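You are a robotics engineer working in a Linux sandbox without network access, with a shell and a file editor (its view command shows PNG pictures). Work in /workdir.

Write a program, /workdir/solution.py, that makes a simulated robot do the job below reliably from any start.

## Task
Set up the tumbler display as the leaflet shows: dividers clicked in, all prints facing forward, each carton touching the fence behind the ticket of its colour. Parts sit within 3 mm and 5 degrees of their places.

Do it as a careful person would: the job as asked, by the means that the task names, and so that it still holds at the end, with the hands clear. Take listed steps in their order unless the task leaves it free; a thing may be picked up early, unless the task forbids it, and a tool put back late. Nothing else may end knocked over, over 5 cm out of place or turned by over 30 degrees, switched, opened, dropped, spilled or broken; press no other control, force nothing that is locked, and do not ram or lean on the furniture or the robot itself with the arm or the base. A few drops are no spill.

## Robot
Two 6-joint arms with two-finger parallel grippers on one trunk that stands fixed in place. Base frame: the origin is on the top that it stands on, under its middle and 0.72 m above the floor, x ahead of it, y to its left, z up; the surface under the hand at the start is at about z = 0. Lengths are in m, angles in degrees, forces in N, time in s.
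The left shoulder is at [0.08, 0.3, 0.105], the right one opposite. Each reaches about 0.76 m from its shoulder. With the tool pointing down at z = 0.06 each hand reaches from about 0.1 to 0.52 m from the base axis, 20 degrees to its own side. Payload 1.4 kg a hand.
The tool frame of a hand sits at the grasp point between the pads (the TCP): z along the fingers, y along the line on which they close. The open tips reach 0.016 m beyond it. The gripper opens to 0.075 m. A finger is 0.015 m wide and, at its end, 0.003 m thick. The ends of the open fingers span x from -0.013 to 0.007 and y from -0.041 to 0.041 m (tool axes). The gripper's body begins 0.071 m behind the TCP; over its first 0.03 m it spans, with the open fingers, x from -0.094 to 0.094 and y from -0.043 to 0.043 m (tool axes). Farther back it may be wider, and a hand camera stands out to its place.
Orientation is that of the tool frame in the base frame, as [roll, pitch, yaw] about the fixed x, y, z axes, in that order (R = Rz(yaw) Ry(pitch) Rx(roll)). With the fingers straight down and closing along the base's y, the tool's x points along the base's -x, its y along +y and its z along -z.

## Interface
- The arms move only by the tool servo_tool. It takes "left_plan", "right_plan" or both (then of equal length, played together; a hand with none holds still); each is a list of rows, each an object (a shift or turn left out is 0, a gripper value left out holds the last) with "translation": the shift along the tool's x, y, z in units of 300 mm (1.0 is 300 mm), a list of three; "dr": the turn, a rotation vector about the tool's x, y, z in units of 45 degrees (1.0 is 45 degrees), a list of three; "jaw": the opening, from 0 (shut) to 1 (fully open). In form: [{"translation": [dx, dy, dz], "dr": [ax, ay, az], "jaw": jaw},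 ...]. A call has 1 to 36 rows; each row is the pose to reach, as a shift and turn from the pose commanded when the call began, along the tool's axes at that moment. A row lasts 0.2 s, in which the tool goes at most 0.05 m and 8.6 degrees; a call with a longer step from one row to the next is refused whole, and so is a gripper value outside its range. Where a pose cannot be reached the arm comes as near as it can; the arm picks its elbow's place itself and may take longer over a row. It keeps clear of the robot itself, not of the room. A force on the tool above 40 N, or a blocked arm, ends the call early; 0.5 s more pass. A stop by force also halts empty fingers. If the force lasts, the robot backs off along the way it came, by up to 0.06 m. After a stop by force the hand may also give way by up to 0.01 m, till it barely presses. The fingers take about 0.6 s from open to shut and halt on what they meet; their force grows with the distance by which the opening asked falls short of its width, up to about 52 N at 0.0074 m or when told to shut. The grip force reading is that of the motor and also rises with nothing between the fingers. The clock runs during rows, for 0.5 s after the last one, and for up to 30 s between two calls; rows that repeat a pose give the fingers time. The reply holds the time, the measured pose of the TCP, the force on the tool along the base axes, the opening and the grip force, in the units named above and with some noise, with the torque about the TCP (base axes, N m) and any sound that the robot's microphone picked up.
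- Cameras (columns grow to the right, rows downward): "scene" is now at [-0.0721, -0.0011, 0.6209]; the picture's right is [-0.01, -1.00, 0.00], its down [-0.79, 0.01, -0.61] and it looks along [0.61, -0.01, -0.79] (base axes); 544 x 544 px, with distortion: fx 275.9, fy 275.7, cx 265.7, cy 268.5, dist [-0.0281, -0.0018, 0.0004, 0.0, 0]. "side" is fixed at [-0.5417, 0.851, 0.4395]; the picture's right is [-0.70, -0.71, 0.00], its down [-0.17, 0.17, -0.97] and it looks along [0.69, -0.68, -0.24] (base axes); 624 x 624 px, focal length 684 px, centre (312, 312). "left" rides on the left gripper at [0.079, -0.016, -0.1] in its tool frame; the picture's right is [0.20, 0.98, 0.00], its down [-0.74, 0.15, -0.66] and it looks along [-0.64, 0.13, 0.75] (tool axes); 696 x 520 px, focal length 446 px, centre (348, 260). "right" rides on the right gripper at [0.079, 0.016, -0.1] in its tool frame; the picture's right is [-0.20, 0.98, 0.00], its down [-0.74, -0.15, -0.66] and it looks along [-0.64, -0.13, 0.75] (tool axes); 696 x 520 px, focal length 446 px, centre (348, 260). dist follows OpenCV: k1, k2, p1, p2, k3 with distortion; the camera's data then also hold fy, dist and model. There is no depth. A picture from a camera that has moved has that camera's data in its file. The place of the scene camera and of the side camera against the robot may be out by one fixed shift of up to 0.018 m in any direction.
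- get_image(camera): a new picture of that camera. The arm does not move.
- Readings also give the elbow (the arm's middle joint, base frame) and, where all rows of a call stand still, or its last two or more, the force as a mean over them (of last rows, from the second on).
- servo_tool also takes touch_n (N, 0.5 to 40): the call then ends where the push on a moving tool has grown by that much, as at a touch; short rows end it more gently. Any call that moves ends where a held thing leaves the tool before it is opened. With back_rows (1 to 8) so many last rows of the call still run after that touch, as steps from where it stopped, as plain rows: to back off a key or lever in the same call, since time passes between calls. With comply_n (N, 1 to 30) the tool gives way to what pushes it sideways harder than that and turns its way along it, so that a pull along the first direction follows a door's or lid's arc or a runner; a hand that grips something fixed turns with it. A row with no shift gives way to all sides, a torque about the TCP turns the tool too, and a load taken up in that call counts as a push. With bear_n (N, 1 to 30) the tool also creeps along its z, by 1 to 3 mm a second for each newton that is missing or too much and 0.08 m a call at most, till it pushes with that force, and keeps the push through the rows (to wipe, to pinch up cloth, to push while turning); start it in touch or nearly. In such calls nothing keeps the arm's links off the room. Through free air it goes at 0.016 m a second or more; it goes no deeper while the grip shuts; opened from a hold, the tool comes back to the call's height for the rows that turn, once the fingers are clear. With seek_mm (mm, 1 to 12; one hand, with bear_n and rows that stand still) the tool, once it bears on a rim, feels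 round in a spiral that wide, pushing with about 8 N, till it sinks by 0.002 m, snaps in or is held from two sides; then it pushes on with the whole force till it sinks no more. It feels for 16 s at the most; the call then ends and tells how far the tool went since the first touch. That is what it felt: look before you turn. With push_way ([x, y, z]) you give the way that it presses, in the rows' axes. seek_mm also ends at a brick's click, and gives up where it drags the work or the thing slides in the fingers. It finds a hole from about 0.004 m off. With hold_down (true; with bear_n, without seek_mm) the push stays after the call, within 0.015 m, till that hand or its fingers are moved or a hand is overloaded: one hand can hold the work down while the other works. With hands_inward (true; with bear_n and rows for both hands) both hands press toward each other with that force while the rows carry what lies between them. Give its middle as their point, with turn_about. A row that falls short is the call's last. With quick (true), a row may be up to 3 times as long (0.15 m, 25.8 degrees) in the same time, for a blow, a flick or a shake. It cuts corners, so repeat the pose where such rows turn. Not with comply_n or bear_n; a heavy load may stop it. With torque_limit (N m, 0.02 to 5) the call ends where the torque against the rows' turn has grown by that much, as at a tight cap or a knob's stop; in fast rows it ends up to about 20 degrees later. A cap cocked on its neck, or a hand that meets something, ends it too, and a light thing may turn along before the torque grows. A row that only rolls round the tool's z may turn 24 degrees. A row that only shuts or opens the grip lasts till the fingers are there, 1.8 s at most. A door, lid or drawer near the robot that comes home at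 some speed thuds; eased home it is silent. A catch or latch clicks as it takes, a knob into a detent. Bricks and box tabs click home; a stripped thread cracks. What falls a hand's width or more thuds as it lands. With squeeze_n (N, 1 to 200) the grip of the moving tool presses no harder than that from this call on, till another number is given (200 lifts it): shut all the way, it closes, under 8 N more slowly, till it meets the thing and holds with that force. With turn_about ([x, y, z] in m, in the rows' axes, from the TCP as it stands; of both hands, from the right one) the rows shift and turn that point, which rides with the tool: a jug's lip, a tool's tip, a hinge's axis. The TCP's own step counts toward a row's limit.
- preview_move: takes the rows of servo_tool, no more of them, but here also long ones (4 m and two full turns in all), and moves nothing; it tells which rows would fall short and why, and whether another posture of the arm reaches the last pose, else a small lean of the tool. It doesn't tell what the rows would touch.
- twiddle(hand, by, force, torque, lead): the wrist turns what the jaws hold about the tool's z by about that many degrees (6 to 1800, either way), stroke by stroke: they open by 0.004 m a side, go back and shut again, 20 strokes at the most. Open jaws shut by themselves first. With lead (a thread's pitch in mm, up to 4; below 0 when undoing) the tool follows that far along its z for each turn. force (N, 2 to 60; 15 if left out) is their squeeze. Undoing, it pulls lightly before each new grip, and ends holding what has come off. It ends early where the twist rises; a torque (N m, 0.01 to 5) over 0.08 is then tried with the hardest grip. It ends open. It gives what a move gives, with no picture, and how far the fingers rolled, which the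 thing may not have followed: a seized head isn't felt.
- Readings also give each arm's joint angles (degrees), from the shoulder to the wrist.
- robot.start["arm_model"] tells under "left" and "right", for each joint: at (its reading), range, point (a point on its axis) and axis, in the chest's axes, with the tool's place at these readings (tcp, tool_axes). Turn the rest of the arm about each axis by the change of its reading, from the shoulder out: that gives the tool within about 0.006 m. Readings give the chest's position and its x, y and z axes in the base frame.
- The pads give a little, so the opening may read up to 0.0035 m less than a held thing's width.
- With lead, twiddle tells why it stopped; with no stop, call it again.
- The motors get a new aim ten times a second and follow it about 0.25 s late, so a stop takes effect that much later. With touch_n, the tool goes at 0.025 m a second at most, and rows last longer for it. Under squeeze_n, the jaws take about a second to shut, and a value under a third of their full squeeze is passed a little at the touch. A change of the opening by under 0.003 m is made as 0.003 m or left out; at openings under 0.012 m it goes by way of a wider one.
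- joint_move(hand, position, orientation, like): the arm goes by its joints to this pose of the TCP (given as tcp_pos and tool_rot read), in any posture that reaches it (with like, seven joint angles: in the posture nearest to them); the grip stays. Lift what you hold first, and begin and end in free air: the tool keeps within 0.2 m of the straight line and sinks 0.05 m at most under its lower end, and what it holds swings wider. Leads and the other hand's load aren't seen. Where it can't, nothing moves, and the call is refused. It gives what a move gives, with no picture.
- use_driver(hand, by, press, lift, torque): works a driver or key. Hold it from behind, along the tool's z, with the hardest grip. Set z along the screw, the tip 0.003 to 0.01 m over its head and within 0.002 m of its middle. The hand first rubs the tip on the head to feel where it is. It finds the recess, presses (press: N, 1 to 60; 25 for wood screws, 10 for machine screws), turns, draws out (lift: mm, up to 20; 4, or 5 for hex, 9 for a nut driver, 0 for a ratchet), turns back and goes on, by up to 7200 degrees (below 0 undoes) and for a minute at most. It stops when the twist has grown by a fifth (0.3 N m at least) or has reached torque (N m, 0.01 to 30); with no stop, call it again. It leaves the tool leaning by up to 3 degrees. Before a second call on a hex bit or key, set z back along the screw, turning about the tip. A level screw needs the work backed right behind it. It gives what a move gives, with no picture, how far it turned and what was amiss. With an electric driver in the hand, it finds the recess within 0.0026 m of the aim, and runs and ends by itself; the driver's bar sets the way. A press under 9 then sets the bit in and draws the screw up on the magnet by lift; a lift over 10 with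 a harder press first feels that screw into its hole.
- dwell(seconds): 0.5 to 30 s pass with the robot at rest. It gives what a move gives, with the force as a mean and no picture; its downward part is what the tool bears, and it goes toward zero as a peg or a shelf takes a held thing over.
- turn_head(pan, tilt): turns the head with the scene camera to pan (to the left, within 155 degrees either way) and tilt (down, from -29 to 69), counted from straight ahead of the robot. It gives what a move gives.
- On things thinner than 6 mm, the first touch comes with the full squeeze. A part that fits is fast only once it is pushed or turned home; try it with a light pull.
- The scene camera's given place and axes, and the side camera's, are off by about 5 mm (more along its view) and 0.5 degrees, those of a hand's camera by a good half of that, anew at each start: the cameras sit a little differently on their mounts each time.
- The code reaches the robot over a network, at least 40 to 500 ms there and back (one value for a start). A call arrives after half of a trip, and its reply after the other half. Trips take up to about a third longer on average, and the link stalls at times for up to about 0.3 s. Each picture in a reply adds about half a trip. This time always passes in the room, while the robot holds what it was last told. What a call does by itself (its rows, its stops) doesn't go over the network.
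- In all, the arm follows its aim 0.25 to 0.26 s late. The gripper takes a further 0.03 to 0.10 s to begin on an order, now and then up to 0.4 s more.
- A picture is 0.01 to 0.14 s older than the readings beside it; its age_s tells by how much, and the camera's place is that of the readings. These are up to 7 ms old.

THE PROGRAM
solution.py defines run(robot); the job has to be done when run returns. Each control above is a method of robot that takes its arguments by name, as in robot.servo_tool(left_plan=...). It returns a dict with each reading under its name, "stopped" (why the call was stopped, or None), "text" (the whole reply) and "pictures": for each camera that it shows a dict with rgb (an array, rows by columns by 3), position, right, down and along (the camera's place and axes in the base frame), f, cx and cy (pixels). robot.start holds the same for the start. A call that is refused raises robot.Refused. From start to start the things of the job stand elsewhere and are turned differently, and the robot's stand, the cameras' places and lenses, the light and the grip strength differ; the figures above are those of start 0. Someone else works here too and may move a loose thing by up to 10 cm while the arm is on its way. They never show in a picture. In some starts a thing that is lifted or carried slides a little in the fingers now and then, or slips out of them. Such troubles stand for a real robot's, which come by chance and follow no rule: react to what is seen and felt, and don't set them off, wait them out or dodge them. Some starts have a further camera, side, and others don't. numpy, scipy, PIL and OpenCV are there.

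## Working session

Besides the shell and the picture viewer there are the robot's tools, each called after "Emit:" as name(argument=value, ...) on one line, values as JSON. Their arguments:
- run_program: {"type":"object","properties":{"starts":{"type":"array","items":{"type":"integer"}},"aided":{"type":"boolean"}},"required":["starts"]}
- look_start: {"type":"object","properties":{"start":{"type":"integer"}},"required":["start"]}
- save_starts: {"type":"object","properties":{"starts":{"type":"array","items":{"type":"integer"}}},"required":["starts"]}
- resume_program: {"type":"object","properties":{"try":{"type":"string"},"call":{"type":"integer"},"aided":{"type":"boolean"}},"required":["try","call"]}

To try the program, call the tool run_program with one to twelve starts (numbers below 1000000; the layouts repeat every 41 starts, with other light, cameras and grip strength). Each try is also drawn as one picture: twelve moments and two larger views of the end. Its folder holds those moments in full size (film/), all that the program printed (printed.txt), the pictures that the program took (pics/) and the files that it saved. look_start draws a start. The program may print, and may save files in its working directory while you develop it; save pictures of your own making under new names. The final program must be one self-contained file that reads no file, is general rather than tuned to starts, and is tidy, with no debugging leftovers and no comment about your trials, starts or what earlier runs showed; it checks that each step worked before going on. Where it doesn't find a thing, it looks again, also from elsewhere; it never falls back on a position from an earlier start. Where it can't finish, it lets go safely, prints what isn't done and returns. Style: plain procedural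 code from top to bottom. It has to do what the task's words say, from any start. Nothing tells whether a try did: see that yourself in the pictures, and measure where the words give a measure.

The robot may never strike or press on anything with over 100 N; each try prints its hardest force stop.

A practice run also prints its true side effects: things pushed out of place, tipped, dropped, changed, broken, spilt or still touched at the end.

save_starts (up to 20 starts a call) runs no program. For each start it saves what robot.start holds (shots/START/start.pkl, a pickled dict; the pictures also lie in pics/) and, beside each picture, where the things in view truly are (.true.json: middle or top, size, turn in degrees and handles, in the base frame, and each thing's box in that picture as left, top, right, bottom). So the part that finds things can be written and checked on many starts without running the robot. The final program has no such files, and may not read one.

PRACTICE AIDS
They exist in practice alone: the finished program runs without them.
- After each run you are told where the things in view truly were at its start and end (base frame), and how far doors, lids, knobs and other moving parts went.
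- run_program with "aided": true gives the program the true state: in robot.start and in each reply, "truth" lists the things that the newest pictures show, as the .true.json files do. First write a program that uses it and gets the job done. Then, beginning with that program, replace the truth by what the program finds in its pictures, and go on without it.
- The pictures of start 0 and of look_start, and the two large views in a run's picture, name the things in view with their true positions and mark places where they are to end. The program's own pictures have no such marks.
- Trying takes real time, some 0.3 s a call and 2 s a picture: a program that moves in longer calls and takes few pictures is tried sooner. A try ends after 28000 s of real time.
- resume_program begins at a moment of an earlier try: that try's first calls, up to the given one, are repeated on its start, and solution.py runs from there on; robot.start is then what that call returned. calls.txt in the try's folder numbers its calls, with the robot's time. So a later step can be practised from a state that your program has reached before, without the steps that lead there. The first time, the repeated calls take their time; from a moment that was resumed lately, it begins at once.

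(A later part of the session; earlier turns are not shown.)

```bash
cd /workdir; wc -l src/*.py dev/*.py; cat src/a_geometry.py src/b_shapes.py
```

```text
   179 src/a_geometry.py
    76 src/b_shapes.py
   182 src/c_vision.py
   138 src/d_belief.py
   186 src/e_motion.py
    50 src/f_looking.py
   109 src/g_grasps.py
   154 src/h_parts.py
    51 src/i_cartons.py
   118 src/j_deck.py
    15 dev/an1.py
    19 dev/an10.py
     5 dev/an11.py
    41 dev/an12.py
    25 dev/an13.py
    25 dev/an14.py
    18 dev/an15.py
    17 dev/an16.py
    14 dev/an2.py
    24 dev/an3.py
    34 dev/an4.py
    23 dev/an5.py
    11 dev/an6.py
     9 dev/an7.py
    31 dev/an8.py
    16 dev/an9.py
    10 dev/build.py
     4 dev/chk.py
    76 dev/dbg.py
     6 dev/ed.py
    25 dev/ex1.py
    34 dev/ex2.py
    28 dev/ex3.py
    27 dev/ex4.py
    68 dev/ex5.py
    78 dev/ex6.py
    21 dev/ex7.py
    21 dev/ex8.py
    44 dev/explib.py
    19 dev/f1.py
    58 dev/f2.py
    14 dev/g1.py
    75 dev/g2.py
    15 dev/g3.py
    51 dev/kin.py
    32 dev/kin0.py
     5 dev/lg.py
     5 dev/load.py
     8 dev/mont.py
     9 dev/mv.py
    16 dev/plot.py
     8 dev/rp.py
    71 dev/study.py
    35 dev/study2.py
    23 dev/t1.py
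    22 dev/t2.py
     7 dev/t3.py
  2485 total
import cv2
import numpy as np
from numpy.linalg import inv, norm
from scipy.ndimage import grey_erosion
from scipy.spatial.transform import Rotation

MM, DEG = 0.001, np.pi / 180
RANDOM = np.random.default_rng(1)

# ---------------------------------------------------------------- poses


def turn(axis, angle):
    """The pose (or poses) turned about the x, y or z axis."""
    angle = np.asarray(angle, float)
    T = np.zeros(angle.shape + (4, 4))
    i, j = (axis + 1) % 3, (axis + 2) % 3
    T[..., axis, axis] = T[..., 3, 3] = 1
    T[..., i, i] = T[..., j, j] = np.cos(angle)
    T[..., j, i] = np.sin(angle)
    T[..., i, j] = -np.sin(angle)
    return T


def shift(x=0.0, y=0.0, z=0.0):
    p = np.stack(np.broadcast_arrays(x, y, z), -1)
    T = np.zeros(p.shape[:-1] + (4, 4)) + np.eye(4)
    T[..., :3, 3] = p
    return T


def place(x, y, yaw, z=0.0):
    return shift(x, y, z) @ turn(2, yaw)


def pose(R, p):
    T = np.eye(4)
    T[:3, :3], T[:3, 3] = Rotation.from_matrix(R).as_matrix(), p
    return T


def nudge(v):
    """The pose for a shift v[:3] and a rotation vector v[3:]."""
    T = shift(*v[:3])
    T[:3, :3] = Rotation.from_rotvec(v[3:]).as_matrix()
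    return T


def twist(T):
    """The shift and the rotation vector of a pose."""
    return np.r_[T[:3, 3], Rotation.from_matrix(T[:3, :3]).as_rotvec()]


def carry(T, points):
    return points @ np.swapaxes(T[..., :3, :3], -1, -2) + T[..., None, :3, 3]


def yaw_of(T):
    return np.arctan2(T[..., 1, 0], T[..., 0, 0])


def wrap(angle):
    return (angle + np.pi) % (2 * np.pi) - np.pi


# ---------------------------------------------------------------- the arms

HANDS = ('left', 'right')
SIDE = {'left': -1, 'right': 1}
BASE = {'left': np.array([0.06, 0.3, 0.105]), 'right': np.array([0.06, -0.3, 0.105])}
SHOULDER, UPPER, FORE, WRIST, BEND = 0.02, 0.264, 0.25224, 0.0745, 0.24005
TOOL = np.array([0.044, 0.0, 0.1657])
LOW = np.array([-148, -88, 22, -88, -80, -118]) * DEG
HIGH = np.array([148, 118, 175, 88, 80, 118]) * DEG
OPENING = 0.075


def joint_frames(hand, q):
    """The frame after each of the six joints, and then the tool."""
    q = np.moveaxis(np.asarray(q, float), -1, 0)
    frames = [shift(*BASE[hand]) @ turn(2, q[0])]
    frames.append(frames[-1] @ shift(SHOULDER) @ turn(1, q[1]))
    frames.append(frames[-1] @ shift(z=UPPER) @ turn(1, q[2] - BEND))
    frames.append(frames[-1] @ shift(z=FORE) @ turn(1, q[3] + BEND))
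    frames.append(frames[-1] @ shift(z=WRIST) @ turn(0, q[4]))
    frames.append(frames[-1] @ turn(2, q[5]))
    return frames + [frames[-1] @ shift(*TOOL)]


def fk(hand, q):
    return joint_frames(hand, q)[6]


def ik(hand, T):
    """Joint angles for tool poses. A pose out of reach gives an elbow beyond its limit."""
    R = T[..., :3, :3]
    w = T[..., :3, 3] - R @ TOOL - BASE[hand]
    pan = np.arctan2(w[..., 1], w[..., 0])
    M = turn(2, -pan)[..., :3, :3] @ R
    pitch = np.arctan2(M[..., 0, 2], M[..., 2, 2]) % (2 * np.pi)
    r = np.hypot(w[..., 0], w[..., 1]) - SHOULDER - WRIST * np.sin(pitch)
    z = w[..., 2] - WRIST * np.cos(pitch)
    elbow = np.arccos(np.clip((r * r + z * z - UPPER ** 2 - FORE ** 2) / (2 * UPPER * FORE), -1, 1))
    lift = np.arctan2(r, z) - np.arctan2(FORE * np.sin(elbow), UPPER + FORE * np.cos(elbow))
    return np.stack([pan, lift, elbow + BEND, pitch - lift - elbow - BEND,
                     -np.arcsin(np.clip(M[..., 1, 2], -1, 1)), np.arctan2(M[..., 1, 0], M[..., 1, 1])], -1)


def jacobian(hand, q):
    """Shift and turn of the tool, along the base axes, for a turn of each joint."""
    frames = joint_frames(hand, q)
    axes = np.stack([F[..., :3, k] for F, k in zip(frames, (2, 1, 1, 1, 0, 2))], -2)
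    levers = frames[6][..., None, :3, 3] - np.stack([F[..., :3, 3] for F in frames[:6]], -2)
    return np.swapaxes(np.concatenate([np.cross(axes, levers), axes], -1), -1, -2)


def angles_near(hand, T, q):
    """The joint angles for the tool pose T that lie next to q."""
    weight = np.repeat([1, 0.1], 3)
    for _ in range(2):
        now = fk(hand, q)
        miss = np.r_[T[:3, 3] - now[:3, 3], twist(T @ inv(now))[3:]] * weight
        J = jacobian(hand, q) * weight[:, None]
        q = q + np.linalg.solve(J.T @ J + 1e-5 * np.eye(6), J.T @ miss)
    return q


def slack(q):
    """Degrees that are left to the nearest joint limit."""
    return np.minimum(q - LOW, HIGH - q).min(-1) / DEG


def camera_mount(hand):
    s = SIDE[hand]
    R = [[-0.2029 * s, -0.7386, -0.6429], [0.9792, -0.153 * s, -0.1332 * s], [0, -0.6565, 0.7543]]
    return pose(R, (0.0787, 0.01625 * s, -0.1))


# Balls (x, y, z, radius in mm) that cover the links, by the frame that they ride in.
LINK_BALLS = {1: [(0, 0, 70, 48), (0, 0, 130, 48), (0, 0, 190, 48), (0, 0, 264, 62)],
              2: [(-40, 0, 50, 50), (-32, 0, 105, 40), (-22, 0, 155, 40), (-11, 0, 205, 40), (0, 0, 252, 48)],
              3: [(-50, 0, 74, 38), (-72, 0, 74, 36), (-45, 0, 30, 30)]}
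FINGER_BALLS = [(1, 0, 11, 5), (1, 1, 0, 6), (-8, 1, 0, 5), (0, 2, -15, 8), (-16, 2, -15, 8), (-3, 6, -32, 11),
                (-27, 6, -32, 11), (-6, 11, -52, 14), (-30, 11, -52, 14), (-48, 11, -55, 14)]


def hand_balls(hand, width):
    s = SIDE[hand]
    balls = [(x, k * (y + width / 2 / MM), z, r) for x, y, z, r in FINGER_BALLS for k in (-1, 1)]
    balls += [(x, y, -81, 21) for x in (-11, -44, -77) for y in (-28, 0, 28)]
    balls += [(-44, 0, z, 32) for z in (-115, -145, -175, -195)]
    balls += [(88, 18 * s, -113, 21), (58, 14 * s, -117, 12), (34, 10 * s, -119, 12), (8, 6 * s, -120, 12)]
    return np.array(balls) * MM


def arm_balls(hand, q, at_tool):
    """Centres and radii of the balls of a whole arm, with the given ones at its tool."""
    frames = joint_frames(hand, q)
    parts = [(frames[k], np.array(b) * MM) for k, b in LINK_BALLS.items()] + [(frames[6], at_tool)]
    return np.concatenate([carry(T, b[:, :3]) for T, b in parts], -2), np.concatenate([b[:, 3] for _, b in parts])


def box(T, size, at=(0, 0, 0)):
    """A box of a size in mm that stands on the point `at` (mm) of the frame T."""
    half = np.array(size) * MM / 2
    return inv(T @ shift(*np.array(at) * MM) @ shift(z=half[2])), half


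def gap(centres, radii, boxes):
    """The least distance between each set of balls and the boxes."""
    points = np.ascontiguousarray(centres.reshape(-1, 3).T, np.float32)
    least = np.ones(points.shape[1], np.float32)
    for to_box, half in boxes:
        to_box = to_box.astype(np.float32)
        d = np.abs(to_box[:3, :3] @ points + to_box[:3, 3:]) - half[:, None].astype(np.float32)
        out = np.maximum(d, 0)
        least = np.minimum(least, np.sqrt((out * out).sum(0)) + np.minimum(d.max(0), 0))
    return (least.reshape(centres.shape[:-1]) - radii).min(-1)

# ---------------------------------------------------------------- shapes of the things
# In mm, in a frame at the middle of a thing's foot: x along it, z up, its front toward -y.

SIZE = {'deck': (250, 172, 18), 'header': (210, 4, 190), 'divider': (108, 4, 56), 'fence': (210, 3, 36),
        'ticket': (48, 3, 38), 'carton': (56, 56, 125)}
RIDGE = ((224, 12, 38), (0, 72, 0))
# Slots in the deck: middle, length along x and y, and height of the rim.
DECK_SLOTS = ([(0, 72, 211.4, 5.2, 38), (0, -52, 211.6, 4.2, 18)]
              + [(x, 8, 5.2, 81.2, 18) for x in (-99, -33, 33, 99)] + [(x, -75, 49.3, 4.2, 18) for x in (-66, 0, 66)])


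def ring(x, y, length, width, z):
    corners = [(x + a * length / 2, y + b * width / 2, z) for a, b in ((-1, -1), (1, -1), (1, 1), (-1, 1))]
    return [(corners[i - 1], corners[i]) for i in range(4)]


def box_edges(size, at=(0, 0, 0)):
    low, high = ring(at[0], at[1], *size[:2], at[2]), ring(at[0], at[1], *size[:2], at[2] + size[2])
    return low + high + [(a[0], b[0]) for a, b in zip(low, high)]


def shape(edges, blocks, step=4, darks=()):
    """Points along the edges with their directions, and the solid blocks.
    A dark edge has a dark hollow to its left, seen from above."""
    points, ways, dark = [], [], []
    for k, (a, b) in enumerate(np.array(list(edges) + list(darks), float)):
        n = max(1, int(norm(b - a) / step))
        points += [a + (b - a) * (i + 0.5) / n for i in range(n)]
        ways += [(b - a) / norm(b - a)] * n
        dark += [k >= len(edges)] * n
    return {'points': np.array(points) * MM, 'ways': np.array(ways), 'dark': np.array(dark), 'blocks': blocks}


def plate(size, radius=0, tab=None):
    """An upright plate with round upper corners, which may stand on a tab (length, height)."""
    length, thick, height = size
    foot, low = tab or (length, 0)
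    half = [(0, 0), (foot / 2, 0), (foot / 2, low), (length / 2, low)]
    half += [(length / 2 - radius * (1 - np.cos(a)), height - radius * (1 - np.sin(a))) for a in np.arange(4) * 30 * DEG]
    half.append((0, height))
    lines = [(a, b) for a, b in zip(half, half[1:]) if a != b]
    edges = [((k * a[0], y, a[1]), (k * b[0], y, b[1])) for a, b in lines for k in (-1, 1) for y in (-thick / 2, thick / 2)]
    corners = {half[1], half[3], half[-2]} - ({half[-2]} if radius else set())
    edges += [((k * x, -thick / 2, z), (k * x, thick / 2, z)) for x, z in corners for k in (-1, 1)]
    blocks = [((min(foot, length - 2 * radius), thick, height), (0, 0, 0)),
              ((length, thick, height - low - radius), (0, 0, low))]
    return shape(edges, blocks[:2 if radius else 1], 2 + length / 100)


def joined(parts):
    """One shape for several, each at its pose."""
    return {'points': np.vstack([carry(T, part['points']) for part, T in parts]),
            'ways': np.vstack([part['ways'] @ T[:3, :3].T for part, T in parts]),
            'dark': np.concatenate([part['dark'] for part, _ in parts])}


def block(size, at=(0, 0, 0)):
    return shape(box_edges(size, at), [(size, at)], 3)


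SHAPES = {
    'deck': shape(box_edges(SIZE['deck']) + box_edges((224, 12, 20), (0, 72, 18)) + [((-125, -64, 18), (125, -64, 18))],
                  [(SIZE['deck'], (0, 0, 0)), RIDGE], 5, sum((ring(*slot) for slot in DECK_SLOTS), [])),
    'header': plate(SIZE['header']),
    'divider': plate(SIZE['divider'], 11.5, (80, 10)),
    'fence': plate(SIZE['fence'], 5),
    'ticket': plate(SIZE['ticket']),
    'carton': block(SIZE['carton']),
    'header rack': block((227, 71, 21), (0, -22.5, 0)),
    'divider rack': block((100, 150, 15.5)),
    'ticket rack': block((190, 19, 15)),
}

# Room that the arms stay out of: what stands behind the header's rack and behind the leaflet isn't known.
KEEP_OUT = {'header rack': [((700, 400, 150), (-100, 320, 0))], 'leaflet': [((420, 300, 250), (0, 250, 0))]}
```

```bash
cd /workdir; cat src/c_vision.py src/d_belief.py
```

```text
# ---------------------------------------------------------------- fitting shapes to pictures

WAYS = 8
FINGER_PARTS = [[(5, 0, 16), (6.3, 3, 16), (-7, 0, 16), (-7, 3, 16), (6.3, 7.5, -11), (6.3, 0, -11), (-29, 0, -11)],
                [(6.3, 7.5, -11), (6.3, 0, -11), (-29, 0, -11), (6.5, 29, -62), (6.5, 0, -62), (-70, 0, -62)]]


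def make_view(picture):
    """Prepares a picture: straightened, with the distance to the nearest edge of each direction
    and with the depth up to which each pixel has a free view."""
    rgb = np.ascontiguousarray(picture['rgb'], np.uint8)
    K = np.array([[picture['f'], 0, picture['cx']], [0, picture.get('fy', picture['f']), picture['cy']], [0, 0, 1]])
    clear = np.zeros(rgb.shape[:2], np.uint8)
    clear[4:-4, 4:-4] = 1
    if picture.get('dist') is not None:
        rgb, clear = (cv2.undistort(a, K, np.array(picture['dist'], float)) for a in (rgb, clear))
    smooth = cv2.GaussianBlur(rgb.astype(np.float32), (0, 0), 0.8)
    tone = np.sqrt(smooth + 12) * 0.2
    gx, gy = cv2.Sobel(tone, -1, 1, 0) / 4, cv2.Sobel(tone, -1, 0, 1) / 4
    best = (gx * gx + gy * gy).argmax(2)[..., None]
    gx, gy = (np.take_along_axis(g, best, 2)[..., 0] for g in (gx, gy))
    weak = max(0.03, 3.5 * np.median(np.hypot(gx, gy)))
    edge = cv2.Canny((gx * 4000).astype(np.int16), (gy * 4000).astype(np.int16), weak * 4000, weak * 6500,
                     L2gradient=True) > 0
    way = np.arctan2(gy, gx) * WAYS / np.pi
    far = [cv2.distanceTransform((~(edge & (np.abs((way - k + WAYS / 2) % WAYS - WAYS / 2) < 0.85))).astype(np.uint8),
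                                 cv2.DIST_L2, 3) for k in range(WAYS)]
    T = pose(np.c_[picture['right'], picture['down'], picture['along']], picture['position'])
    return {'rgb': smooth, 'tone': tone, 'far': np.stack(far), 'weak': weak, 'K': K, 'T': T,
            'free': clear * np.float32(9)}


def project(view, points):
    """Pixels of points that are given in the camera's frame."""
    return points[..., :2] / np.maximum(points[..., 2:], 0.005) * np.diag(view['K'])[:2] + view['K'][:2, 2]


def pixel(image, uv):
    """The image's values at these pixels; the border stands for what lies outside."""
    u = np.clip(np.rint(uv[..., 0]), 0, image.shape[1] - 1).astype(int)
    v = np.clip(np.rint(uv[..., 1]), 0, image.shape[0] - 1).astype(int)
    return image[v, u]


def mask_fingers(view, mount, width):
    mask = np.zeros(view['free'].shape, np.uint8)
    for part in FINGER_PARTS:
        for side in (-1, 1):
            corners = (np.array(part) * MM + (0, width / 2, 0)) * (1, side, 1)
            cv2.fillConvexPoly(mask, cv2.convexHull(project(view, carry(inv(mount), corners)).astype(np.int32)), 1)
    mask[455:] = 1
    view['free'][cv2.dilate(mask, np.ones((9, 9))) > 0] = 0


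def mask_balls(view, centres, radii):
    """Marks what lies behind these balls (in the camera's frame) as hidden."""
    depth = np.full_like(view['free'], 9)
    for k in np.argsort(-centres[:, 2]):
        if centres[k, 2] > 0.5 * norm(centres[k]):
            size = view['K'][0, 0] * (radii[k] + 0.004) * norm(centres[k]) / centres[k, 2] ** 2
            cv2.circle(depth, project(view, centres[k]).astype(int).tolist(), int(size) + 1, centres[k, 2], -1)
    view['free'] = np.minimum(view['free'], depth)


def hidden(points, eye, boxes):
    """Which of the points the boxes hide from the eye."""
    out = np.zeros(len(points), bool)
    for to_box, half in boxes:
        p = carry(to_box, points)
        ray = carry(to_box, eye[None]) - p + 1e-12
        a, b = (0.0001 - half - p) / ray, (half - 0.0001 - p) / ray
        enter, leave = np.minimum(a, b).max(1), np.maximum(a, b).min(1)
        out |= (enter < leave) & (leave > 0) & (enter < 1)
    return out


def small_moves(v):
    """Poses for many shifts v[:, :3] and rotation vectors v[:, 3:]."""
    T = shift(*v[:, :3].T)
    T[:, :3, :3] = Rotation.from_rotvec(v[:, 3:]).as_matrix()
    return T


def in_sight(view, model, T, boxes):
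    """The model's points that the camera can see with the thing at T, in its frame: which, where, and normals."""
    points = carry(T, model['points'])
    uv = project(view, points)
    along = project(view, points + model['ways'] @ T[:3, :3].T * MM) - uv
    normals = along[:, ::-1] * (1, -1) / (norm(along, axis=1)[:, None] + 1e-9)
    seen = (points[:, 2] > 0.02) & (points[:, 2] < pixel(view['free'], uv))
    seen &= norm(along, axis=1) * points[:, 2] > 0.135 * MM * view['K'][0, 0]
    seen[seen] = ~hidden(model['points'][seen], inv(T)[:3, 3], boxes)
    return np.flatnonzero(seen), uv[seen], normals[seen]


def edge_offsets(view, uv, normals, dark, reach):
    """How far along its normal each point lies from an edge in the picture, and whether there is one."""
    steps = np.arange(-reach - 1.5, reach + 1.6, 0.5)
    at = (uv[:, None] + steps[:, None] * normals[:, None]).astype(np.float32)
    side = (normals[:, None, ::-1] * (1.2, -1.2)).astype(np.float32)
    line = sum(cv2.remap(view['tone'], at + k * side, None, cv2.INTER_LINEAR, borderMode=cv2.BORDER_REPLICATE)
               for k in (-1, 0, 1)) / 3
    change = line[:, 4:] - line[:, :-4]
    strength = np.where(dark[:, None], -change.mean(2), np.sqrt((change ** 2).mean(2)))
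    steps, mid = steps[3:-3], strength[:, 1:-1]
    peak = (mid >= strength[:, :-2]) & (mid > strength[:, 2:]) & (mid > 0.6 * view['weak'])
    k = (peak * np.sqrt(np.abs(mid)) * np.exp(-(steps / reach) ** 2)).argmax(1)
    rows = np.arange(len(k))
    a, b, c = strength[rows, k], strength[rows, k + 1], strength[rows, k + 2]
    return steps[k] + np.clip(0.25 * (a - c) / (a - 2 * b + c - 1e-9), -0.5, 0.5), peak[rows, k]


def refine(view, model, T, spread, z, boxes):
    """Draws the model onto the edges near it. The pose is T moved by spread @ z, with z of unit variance."""
    info, share, count = np.eye(len(z)), 0.0, 0
    for reach in (5, 3.5, 2.5, 2):
        now = T @ nudge(spread @ z)
        k, uv, normals = in_sight(view, model, now, boxes)
        if len(k) < 8:
            return z, info, 0.0, 0
        offsets, found = edge_offsets(view, uv, normals, model['dark'][k], reach)
        tries = T @ small_moves((z + 0.001 * np.eye(len(z))) @ spread.T)
        J = ((project(view, carry(tries, model['points'][k])) - uv) * normals).sum(2).T / 0.001
        step = np.zeros(len(z))
        for _ in range(4):
            miss = offsets - J @ step
            weight = found / (1 + (miss * 4 / reach) ** 2) / (1 + len(k) / 150)
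            info = np.eye(len(z)) + J.T @ (J * weight[:, None])
            step = np.linalg.solve(info, J.T @ (weight * offsets) - z)
        z = z + step
        share, count = np.mean(found * np.exp(-(offsets - J @ step) ** 2 / 2)), len(k)
    return z, info, share, count


def fit(view, model, T, spread, boxes):
    """Finds a thing near the pose T in the camera's frame; the columns of spread are its likely errors.
    The boxes, in the thing's frame, may hide it. Gives z, its information, the share of the
    edge points that were found and their number."""
    n = spread.shape[1]
    k, uv, normals = in_sight(view, model, T, boxes)
    if len(k) < 8:
        return np.zeros(n), np.eye(n), 0.0, 0
    some = RANDOM.permutation(len(k))[:160]
    points = model['points'][k[some]].astype(np.float32)
    ways = np.rint(np.arctan2(normals[some, 1], normals[some, 0]) * WAYS / np.pi).astype(int) % WAYS
    J = (project(view, carry(T @ small_moves(0.01 * spread.T), points)) - uv[some]).reshape(n, -1) / 0.01
    sizes, axes = np.linalg.eigh(J @ J.T / len(some))
    sizes = np.sqrt(np.maximum(sizes, 1e-9))
    axes, sizes = axes[:, sizes > 0.5], sizes[sizes > 0.5]
    rows, columns = view['free'].shape
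    far = np.where(view['free'] > carry(T, points)[:, 2].mean(), view['far'], -1).reshape(-1, columns)
    Z, blur = np.zeros((1, len(sizes))), max(sizes.max(initial=0), 2.0)
    scatter, many = np.full(len(sizes), 1.3), 3000 if blur > 8 else 600
    while blur > 2:
        blur = max(min(blur * 0.5, 16), 2)
        Z = np.vstack([Z, Z[RANDOM.integers(len(Z), size=many)] + RANDOM.normal(size=(many, len(sizes))) * scatter])
        at = project(view, carry((T @ small_moves(Z @ (spread @ axes).T)).astype(np.float32), points))
        at[..., 1] = np.clip(at[..., 1], 0, rows - 1) + ways * rows
        distance = pixel(far, at)
        score = np.where(distance < 0, 0.3, np.maximum(0, 1 - distance / (2 * blur))).mean(1) - 0.003 * (Z * Z).sum(1)
        order = np.argsort(-score)[:300]
        kept = []
        for i in order:
            if len(kept) < 12 and all(norm((Z[i] - Z[j]) * sizes) > blur for j in kept):
                kept.append(i)
        Z, scatter, many = Z[kept], np.minimum(0.55 * blur / sizes, 0.7), 1200
    fits = [refine(view, model, T, spread, axes @ z, boxes) for z in Z[:4]]
    return max(fits, key=lambda f: f[2] * min(1, f[3] / len(k)) ** 0.5 - 0.003 * f[0] @ f[0])


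def finger_shape(hand, width):
    """The edges of the two fingers that stand out against the room in the hand's camera, in the tool's frame."""
    edges = []
    for side in (-1, 1):
        lines = [((6.1, 3.4, 12.5), (6.3, 7, -8)), ((6.3, 8.9, -14.5), (6.5, 19, -39))]
        if side * SIDE[hand] * 0.01625 < width / 2 - 0.004:
            lines += [((2.8, 0, 16.1), (-4.9, 0, 16)), ((-9.7, 0.1, 12.5), (-38.9, 1.1, -23.2))]
        for k, line in enumerate(lines):
            line = (np.array(line) + (0, width / 2 / MM, 0)) * (1, side, 1)
            edges.append(line[::side if k > 1 else -side])
    return shape([], [], 1.5, edges)

# ---------------------------------------------------------------- what is known of the room
# A Kalman filter holds the errors of the arms' joints and the poses of the cameras and the things.
# Each thing rides on another ('on'): on the table (None), a rack, the deck or a hand.

THINGS = {}
ARMS = {}
WORLD = {'robot': None, 'errors': np.zeros((0, 0))}
JOINT_ERRORS = np.array([0.8, 0.7, 1.2, 1.6, 1.4, 2.6]) * DEG
JOINT_DRIFT = np.array([0.2, 0.2, 0.25, 0.35, 0.35, 0.35]) * DEG
# Mass (kg) and its middle for the links, by the frame that they ride in; how far each joint bends for a N m.
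MASSES = {1: (1.5, (0, 0, 0.13)), 2: (1.0, (-0.02, 0, 0.13)), 3: (0.45, (-0.04, 0, 0.04)), 5: (0.9, (0, 0, 0.05))}
FLEX = np.array([0.05, 0.06, 0.2, 0.3, 0.5, 0.5]) * DEG


def new_slot():
    WORLD['errors'] = np.pad(WORLD['errors'], (0, 6))
    return slice(len(WORLD['errors']) - 6, len(WORLD['errors']))


def doubt(name, sizes):
    """Adds to the uncertainty of a thing: mm along and degrees about its own axes."""
    slot = THINGS[name]['slot']
    WORLD['errors'][slot, slot] += np.diag((np.array(sizes) * np.repeat([MM, DEG], 3)) ** 2)


def set_thing(name, on, at, sizes, **more):
    """Puts a thing at a pose on another, with this uncertainty."""
    if name not in THINGS:
        THINGS[name] = {'slot': new_slot(), 'shape': None, 'kind': None}
    THINGS[name].update(on=on, at=at, **more)
    WORLD['errors'][THINGS[name]['slot']] = WORLD['errors'][:, THINGS[name]['slot']] = 0
    doubt(name, sizes)


def move_to(name, on, sizes):
    """Lets a thing ride on another from now on."""
    set_thing(name, on, inv(pose_of(on)) @ pose_of(name), sizes)


def sag(hand, q):
    """How far the joints bend, unseen by their motors, under the arm's weight."""
    frames, J = joint_frames(hand, q), jacobian(hand, q)
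    torque = np.zeros(np.shape(q))
    for k, (mass, middle) in MASSES.items():
        lever = carry(frames[k], np.array([middle])) - frames[6][..., None, :3, 3]
        rise = J[..., 2, :] + J[..., 3, :] * lever[..., 1] - J[..., 4, :] * lever[..., 0]
        torque -= 9.81 * mass * rise * (np.arange(6) <= k)
    return FLEX * torque


def true_angles(hand):
    return ARMS[hand]['q'] + ARMS[hand]['bias'] + sag(hand, ARMS[hand]['q'])


def motor_angles(hand, q):
    return q - ARMS[hand]['bias'] - sag(hand, q)


def pose_of(name):
    if name is None:
        return np.eye(4)
    if name in HANDS:
        return fk(name, true_angles(name))
    return pose_of(THINGS[name]['on']) @ THINGS[name]['at']


def outward(T):
    """Turns small shifts and turns in the frame T into those of the outer frame."""
    R = T[:3, :3]
    return np.block([[R, np.cross(T[:3, 3], R.T).T], [np.zeros((3, 3)), R]])


def errors_of(name):
    """How each error in the filter shifts and turns a thing, in the base frame."""
    if name is None:
        return np.zeros((6, len(WORLD['errors'])))
    if name in HANDS:
        A = errors_of(None)
        A[:, ARMS[name]['slot']] = outward(shift(*pose_of(name)[:3, 3])) @ jacobian(name, true_angles(name))
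        return A
    A = errors_of(THINGS[name]['on'])
    A[:, THINGS[name]['slot']] = outward(pose_of(name))
    return A


def doubt_between(name, on, T):
    """The covariance of a thing's pose against another, as shifts and turns in the frame T."""
    A = outward(inv(T)) @ (errors_of(name) - errors_of(on))
    return A @ WORLD['errors'] @ A.T


def boxes_of(names):
    return [box(pose_of(name), *part) for name in names if THINGS[name]['shape']
            for part in THINGS[name]['shape']['blocks']]


def locate(view, name):
    """Looks for a thing in a view, near where it should be, and learns from it. Tells whether it is there."""
    camera, P, here = view['camera'], WORLD['errors'], pose_of(name)
    T = inv(pose_of(camera)) @ here
    A = outward(inv(here)) @ (errors_of(name) - errors_of(camera))
    spread = np.linalg.cholesky(A @ P @ A.T + np.diag(np.repeat([0.05 * MM, 0.03 * DEG], 3) ** 2))
    boxes = [(to_box @ here, half) for to_box, half in boxes_of(THINGS)]
    model = joined([(THINGS[name]['shape'], np.eye(4))] + [(part['shape'], part['at']) for part in THINGS.values()
                                                         if part['on'] == name and name != 'deck'])
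    z, info, share, seen = fit(view, model, T, spread, boxes)
    found = (share - 0.45) * seen ** 0.5 >= 1.6 and seen >= 18 and z @ z < 40
    DEV.located(view, name, model, T, T @ nudge(spread @ z), boxes, share, seen, z, found)  #D
    if found:
        gain = P @ A.T @ inv(spread).T
        for _ in range(2):
            left = twist(inv(T) @ (T @ nudge(spread @ z))) - twist(inv(T) @ inv(pose_of(camera)) @ pose_of(name))
            change = gain @ np.linalg.solve(spread, left)
            for thing in THINGS.values():
                thing['at'] = thing['at'] @ nudge(change[thing['slot']])
            for arm in ARMS.values():
                arm['bias'] = arm['bias'] + change[arm['slot']]
        WORLD['errors'] = P - gain @ (np.eye(6) - inv(info)) @ gain.T
    return found


def take_view(eye):
    """A picture from the scene camera or from a hand's. The joints' errors drift as an arm moves."""
    view = make_view(WORLD['robot'].get_image(camera=eye)['pictures'][eye])
    view['camera'], view['bare'] = eye + ' camera', view['free'].copy()
    if eye in HANDS:
        ARMS[eye]['q'] = angles_near(eye, view['T'] @ inv(camera_mount(eye)), ARMS[eye]['q'])
        mask_fingers(view, THINGS[view['camera']]['at'], ARMS[eye]['width'])
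    else:
        THINGS['head']['at'] = view['T']
    for hand, arm in ARMS.items():
        moved = norm(arm['q'] - arm['seen']) / DEG
        WORLD['errors'][arm['slot'], arm['slot']] += np.diag(JOINT_DRIFT ** 2) * (0.15 * (moved > 0.2) + min(1, moved / 30))
        arm['seen'] = arm['q']
        if hand != eye:
            centres, radii = arm_balls(hand, true_angles(hand), hand_balls(hand, arm['width']))
            mask_balls(view, carry(inv(pose_of(view['camera'])), centres), radii)
    return view
```

```bash
cd /workdir; cat src/e_motion.py src/f_looking.py
```

```text
# ---------------------------------------------------------------- moving an arm

ROOM = [box(shift(z=-1), (4000, 4000, 1000)), box(shift(-0.04), (150, 80, 700))]
PARKED = {hand: np.array([-25 * SIDE[hand], -30, 72, 48, 0, 0]) * DEG for hand in HANDS}
STIFFNESS = np.array([80, 80, 80, 10, 10, 10])
SHORT = 'the arm did not get there'
WEIGHT = {'header': 0.45, 'carton': 1.0}
FRICTION = np.array([0.12, 0.25, 0.14, 0.16, 0.18, 0.16]) * DEG


class Trouble(Exception):
    """A step did not work."""


def other(hand):
    return HANDS[1 - HANDS.index(hand)]


def held_by(hand):
    return [name for name, thing in THINGS.items() if thing['on'] == hand and thing['kind']]


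def read(reply):
    for hand, arm in ARMS.items():
        R = Rotation.from_euler('xyz', reply[hand + '_tool_rot'], degrees=True).as_matrix()
        q = (np.array(reply[hand + '_joint angles'])[[0, 1, 3, 4, 5, 6]] - (0, 0, 0, 0, 90, 0)) * DEG
        q[[0, 4, 5]] *= SIDE[hand]
        arm['q'] = angles_near(hand, pose(R, reply[hand + '_tcp_pos']), q)
        arm['width'] = reply[hand + '_gripper_width']
        arm['force'] = np.array(reply[hand + '_contact_force'])


def send(hand, aims, opening=None, **options):
    """Gives the motors these angles, a row each. Tells why the arm stopped early, if it did."""
    arm = ARMS[hand]
    for first in range(0, len(aims), 36):
        part = aims[first:first + 36]
        steps = [twist(inv(fk(hand, arm['aim'])) @ T) for T in fk(hand, part)]
        rows = [{'translation': list(v[:3] / 0.3), 'dr': list(v[3:] / (45 * DEG))} for v in steps]
        if opening is not None:
            rows[0]['jaw'] = float(np.clip(opening / OPENING, 0, 1))
        reply = WORLD['robot'].servo_tool(**{hand + '_plan': rows}, **options)
        DEV.sent(hand, part, opening, options, reply)  #D
        read(reply)
        arm['aim'] = part[-1]
        arm['heard'] += reply['text']
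        if reply['stopped'] or 'out of reach' in reply['text']:
            DEV.say('  stopped:', reply['stopped'], [x for x in reply['text'].splitlines() if 'short' in x])  #D
            arm['aim'] = arm['q']
            return reply['stopped'] or SHORT
    return None


def in_rows(hand, way, step, angle):
    """Spaces rows along a finely sampled way, so that the tool goes at most a step and an angle from row to row."""
    D = inv(fk(hand, way[:-1])) @ fk(hand, way[1:])
    turns = Rotation.from_matrix(D[:, :3, :3]).magnitude()
    count = np.r_[0, np.cumsum(np.maximum(norm(D[:, :3, 3], axis=1) / step, turns / (angle * DEG)) + 1e-6)]
    marks = np.linspace(0, count[-1], int(count[-1]) + 2)[1:]
    return np.stack([np.interp(marks, count, angles) for angles in way.T], 1)


def drive(hand, way, step=0.008, angle=3, pushes=0, **options):
    """Takes the arm through true joint angles. The soft joints' aim leads by their friction and by their load:
    what the hand holds, and the pushes that it is to give (forces, and torques about the origin)."""
    arm, tools = ARMS[hand], fk(hand, way)
    pushes = pushes + np.zeros((len(way), 6))
    for name in held_by(hand):
        kind = THINGS[name]['kind']
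        middle = (tools @ THINGS[name]['at'] @ shift(z=SIZE[kind][2] * MM / 2))[:, :3, 3]
        pushes += np.c_[0 * middle + (0, 0, 1), np.cross(middle, (0, 0, 1))] * WEIGHT.get(kind, 0)
    pushes[:, 3:] -= np.cross(tools[:, :3, 3], pushes[:, :3])
    way = motor_angles(hand, way) + np.einsum('nij,ni->nj', jacobian(hand, way), pushes) / STIFFNESS
    aims = [arm['aim']]
    for before, now in zip(np.vstack([arm['aim'] - FRICTION * arm['lead'], way]), way):
        arm['lead'] = np.clip(arm['lead'] + (now - before) / (0.06 * DEG), -1, 1)
        aims.append(np.clip(now + FRICTION * arm['lead'], LOW - 6 * DEG * (np.arange(6) % 2 == 0), HIGH + 1.5 * DEG))
    return send(hand, in_rows(hand, np.array(aims), step, angle), **options)


def between(A, B):
    """Poses along the straight line from A to B."""
    v = twist(inv(A) @ B)
    count = int(max(norm(v[:3]) / (4 * MM), norm(v[3:]) / DEG)) + 3
    return A @ small_moves(np.linspace(0, 1, count + 1)[1:, None] * v)


def glide(hand, goals, step=0.008, pushes=None, **options):
    """Takes the tool along straight lines through these poses, each with its push. With pushes, the first
    pose is where it should be already."""
    if pushes is None:
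        goals, pushes = [pose_of(hand)] + goals, np.zeros((len(goals) + 1, 6))
    lines = [between(A, B) for A, B in zip(goals, goals[1:])]
    way = ik(hand, np.concatenate(lines))
    if slack(way).min() < -7:
        raise Trouble('a pose is out of reach')
    pushes = np.vstack([np.linspace(a, b, len(line) + 1)[1:] for a, b, line in zip(pushes, pushes[1:], lines)])
    return drive(hand, way, step, pushes=pushes, **options)


def push(force, T):
    """A force along the axes of the frame T at its origin, as a force and a torque about the base frame's."""
    force = T[:3, :3] @ force
    return np.r_[force, np.cross(T[:3, 3], force)]


def grip(hand, opening, squeeze=200):
    send(hand, np.array([ARMS[hand]['aim']] * 3), opening, squeeze_n=squeeze)


def obstacles(*left_out):
    """Boxes for all that stands in the room, but for these things."""
    standing = [name for name, thing in THINGS.items() if thing['on'] not in HANDS and name not in left_out]
    return ROOM + boxes_of(standing) + [box(pose_of(name), *zone) for name in standing
                                        for zone in KEEP_OUT.get(THINGS[name]['kind'], [])]


def load_balls(name):
    """Balls along the edges of a held thing, in the tool's frame."""
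    points = THINGS[name]['shape']['points']
    points = points[np.unique(np.round(points / 0.025), axis=0, return_index=True)[1]]
    return np.c_[carry(THINGS[name]['at'], points), np.full(len(points), 0.003)]


def clearance(hand, q, at_tool, boxes, others=True):
    """How far the arm at these angles is from the boxes and from what the robot keeps free round itself."""
    centres, radii = arm_balls(hand, q, at_tool)
    least = gap(centres, radii, boxes)
    tool, size = centres[..., -len(at_tool):, :], at_tool[:, 3]
    foot = tool - BASE[hand]
    foot[..., 2] = np.maximum(foot[..., 2], 0)
    frames = joint_frames(hand, q)
    least = np.minimum(least, ((frames[4][..., :3, 3] - BASE[hand]) * frames[0][..., :3, 0]).sum(-1) - 0.03)
    upper = carry(inv(frames[1]), tool)
    upper[..., 2] -= np.clip(upper[..., 2], 0, UPPER)
    least = np.minimum(least, (np.minimum(norm(foot, axis=-1) - 0.066, norm(upper, axis=-1) - 0.05) - size).min(-1))
    rest = joint_frames(other(hand), true_angles(other(hand)) if others else PARKED[other(hand)])
    return np.minimum(least, gap(centres, radii, [box(shift(*BASE[other(hand)]), (130, 130, 150), (0, 0, -105)),
                                                  box(rest[1], (150, 150, 350), (0, 0, -10)),
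                                                  box(rest[2], (170, 140, 330), (-20, 0, -10)),
                                                  box(rest[6], (260, 150, 300), (5, 0, -260))]))


def find_way(hand, start, goal, at_tool, boxes):
    """A way between two sets of joint angles that keeps clear of the room, and how clear it is all along."""
    need = min(0.015, *(clearance(hand, np.array([start, goal]), at_tool, boxes) - 0.003))
    marks = np.r_[np.linspace(0, 1, 10)[1:] ** 2, np.linspace(1, 2, 9)[1:], 3 - np.linspace(1, 0, 10)[1:] ** 2]
    blend = np.maximum(0, 1 - np.abs(marks[:, None] - np.arange(4)))
    for scatters in ((0, 25, 15, 8, 30, 12, 6), (50, 30, 15, 8, 20, 10, 4), (70, 40, 25, 12, 30, 15, 6)) * 2:
        best = np.linspace(start, goal, 4)
        for attempt, scatter in enumerate(scatters):
            ways = np.repeat(best[None], 70 if scatter else 1, 0)
            noise = RANDOM.normal(size=(len(ways) - 1, 2, 6)) * 0.6 + RANDOM.normal(size=(len(ways) - 1, 1, 6)) * 0.8
            ways[1:, 1:3] = np.clip(ways[1:, 1:3] + noise * scatter * DEG * (0.5, 0.8, 0.8, 1, 0.6, 0.6),
                                    LOW + 6 * DEG, HIGH - 6 * DEG)
            gaps = clearance(hand, blend @ ways, at_tool, boxes)
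            lengths = norm(np.diff(blend @ ways, axis=1, prepend=ways[:, :1]), axis=-1)
            risk = 2500 * np.maximum(0, 0.045 - gaps) ** 2 + 2000 * np.maximum(0, need + 0.001 - gaps)
            best = ways[(lengths * (1 + risk) + 0.02 * risk).sum(1).argmin()]
            way = np.vstack([np.linspace(a, b, 40, endpoint=False) for a, b in zip(best, best[1:])] + [goal])
            gaps = clearance(hand, way, at_tool, boxes)
            if gaps.min() >= need and (attempt >= 3 or gaps[20:-20].min() > min(0.03, need + 0.012)):
                DEV.say('    travel', hand, attempt, 'gap', g(gaps[[0, 30, 60, 90, -1]] / MM, 0), g(gaps.min() / MM), g(goal / DEG, 0))  #D
                return way, gaps
    DEV.say('  no way', hand, g(gaps[::10] / MM, 0), g(start / DEG, 0), g(goal / DEG, 0))  #D
    raise Trouble('there is no clear way for the arm')


def travel(hand, goal, opening=None):
    """Takes the arm to these true joint angles."""
    at_tool = np.vstack([hand_balls(hand, max(ARMS[hand]['width'], opening or 0))]
                        + [load_balls(name) for name in held_by(hand)])
    for _ in range(3):
        way, gaps = find_way(hand, true_angles(hand), goal, at_tool, obstacles() + boxes_of(held_by(other(hand))))
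        stop = drive(hand, way, np.clip(gaps * 0.9, 0.012, 0.044), 7.5, opening=opening)
        if not stop and np.abs(ARMS[hand]['aim'] - ARMS[hand]['q']).max() < 4 * DEG:
            return
        ARMS[hand]['aim'] = ARMS[hand]['q']
        if stop and stop != SHORT:
            break
    raise Trouble(stop or SHORT)


def park(hand):
    if np.abs(true_angles(hand) - PARKED[hand]).max() > 10 * DEG:
        travel(hand, PARKED[hand])
# ---------------------------------------------------------------- looking at things


def look(eyes, *names):
    """Looks for these things with these cameras, the best view of each first; gives those that were found."""
    views, found = [take_view(eye) for eye in eyes], set()
    for name in names:
        for view in sorted(views, key=lambda view: blur(view, pose_of(view['camera']), name, boxes_of(THINGS))):
            if locate(view, name):
                found.add(name)
    return found


def blur(view, camera, name, boxes, balls=None):
    """About how many mm a thing's pose stays in doubt after a picture from a camera at this pose."""
    here, model = pose_of(name), THINGS[name]['shape']
    T = inv(camera) @ here
    some = {key: model[key][::1 + len(model['points']) // 300] for key in ('points', 'ways')}
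    k, uv, normals = in_sight(view, some, T, [(to_box @ here, half) for to_box, half in boxes])
    points = carry(T, some['points'][k])
    if balls is not None:
        centres, rays = carry(inv(camera), balls[0]), points / norm(points, axis=1)[:, None]
        along = np.clip(rays @ centres.T, 0, norm(points, axis=1)[:, None])
        free = (norm(along[..., None] * rays[:, None] - centres, axis=-1) > balls[1] + 0.005).all(1)
        points, normals = points[free], normals[free]
    a = np.c_[normals, -(normals * points[:, :2]).sum(1) / points[:, 2]] * view['K'][0, 0] / points[:, 2:] * MM
    J = np.c_[a, np.cross(points - T[:3, 3], a) / 0.06]
    return np.trace(inv(J.T @ J / (1 + len(J) / 150) + np.eye(6) / 100)) ** 0.5 + 0.2 * len(some['points']) / (len(J) + 5)


def watch(hand, *names):
    """Takes a hand to where its camera has a good, safe view of these things. Tells whether there is such a place."""
    target = carry(pose_of(names[0]), THINGS[names[0]]['shape']['points']).mean(0)[None]
    q = RANDOM.uniform(LOW + 10 * DEG, HIGH - 10 * DEG, (100000, 6))
    q[:, 0] = np.arctan2(*(target[0] - BASE[hand])[1::-1]) + RANDOM.uniform(-1, 1, len(q))
    q[:, 3] = np.clip(RANDOM.uniform(90, 210, len(q)) * DEG - q[:, 1] - q[:, 2], LOW[3] + 0.15, HIGH[3] - 0.15)
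    x, y, z = carry(inv(fk(hand, q) @ camera_mount(hand)), target)[:, 0].T
    q = q[(np.abs(x) < 0.45 * z) & (np.abs(y + 0.2 * z) < 0.3 * z) & (z > 0.16) & (z < 0.55)][:4000]
    q = q[clearance(hand, q, hand_balls(hand, OPENING), obstacles() + boxes_of(held_by(other(hand)))) > 0.04][:200]
    view = {'K': ARMS[hand]['K'], 'free': np.pad(np.full((480, 656), 9.0), 20)}
    mask_fingers(view, camera_mount(hand), OPENING)
    balls = arm_balls(other(hand), true_angles(other(hand)), hand_balls(other(hand), ARMS[other(hand)]['width']))
    boxes = [b for b in boxes_of(THINGS) if gap(target[None], 0, [b]) < 0.2]
    costs = [sum(blur(view, camera, name, boxes, balls) for name in names) for camera in fk(hand, q) @ camera_mount(hand)]
    costs += 0.15 * norm(q - true_angles(hand), axis=1)
    DEV.say('    watch', hand, names, len(q), g(np.sort(costs)[:3], 2))  #D
    if len(q):
        travel(hand, q[np.argmin(costs)], OPENING)
    return len(q) > 0
```

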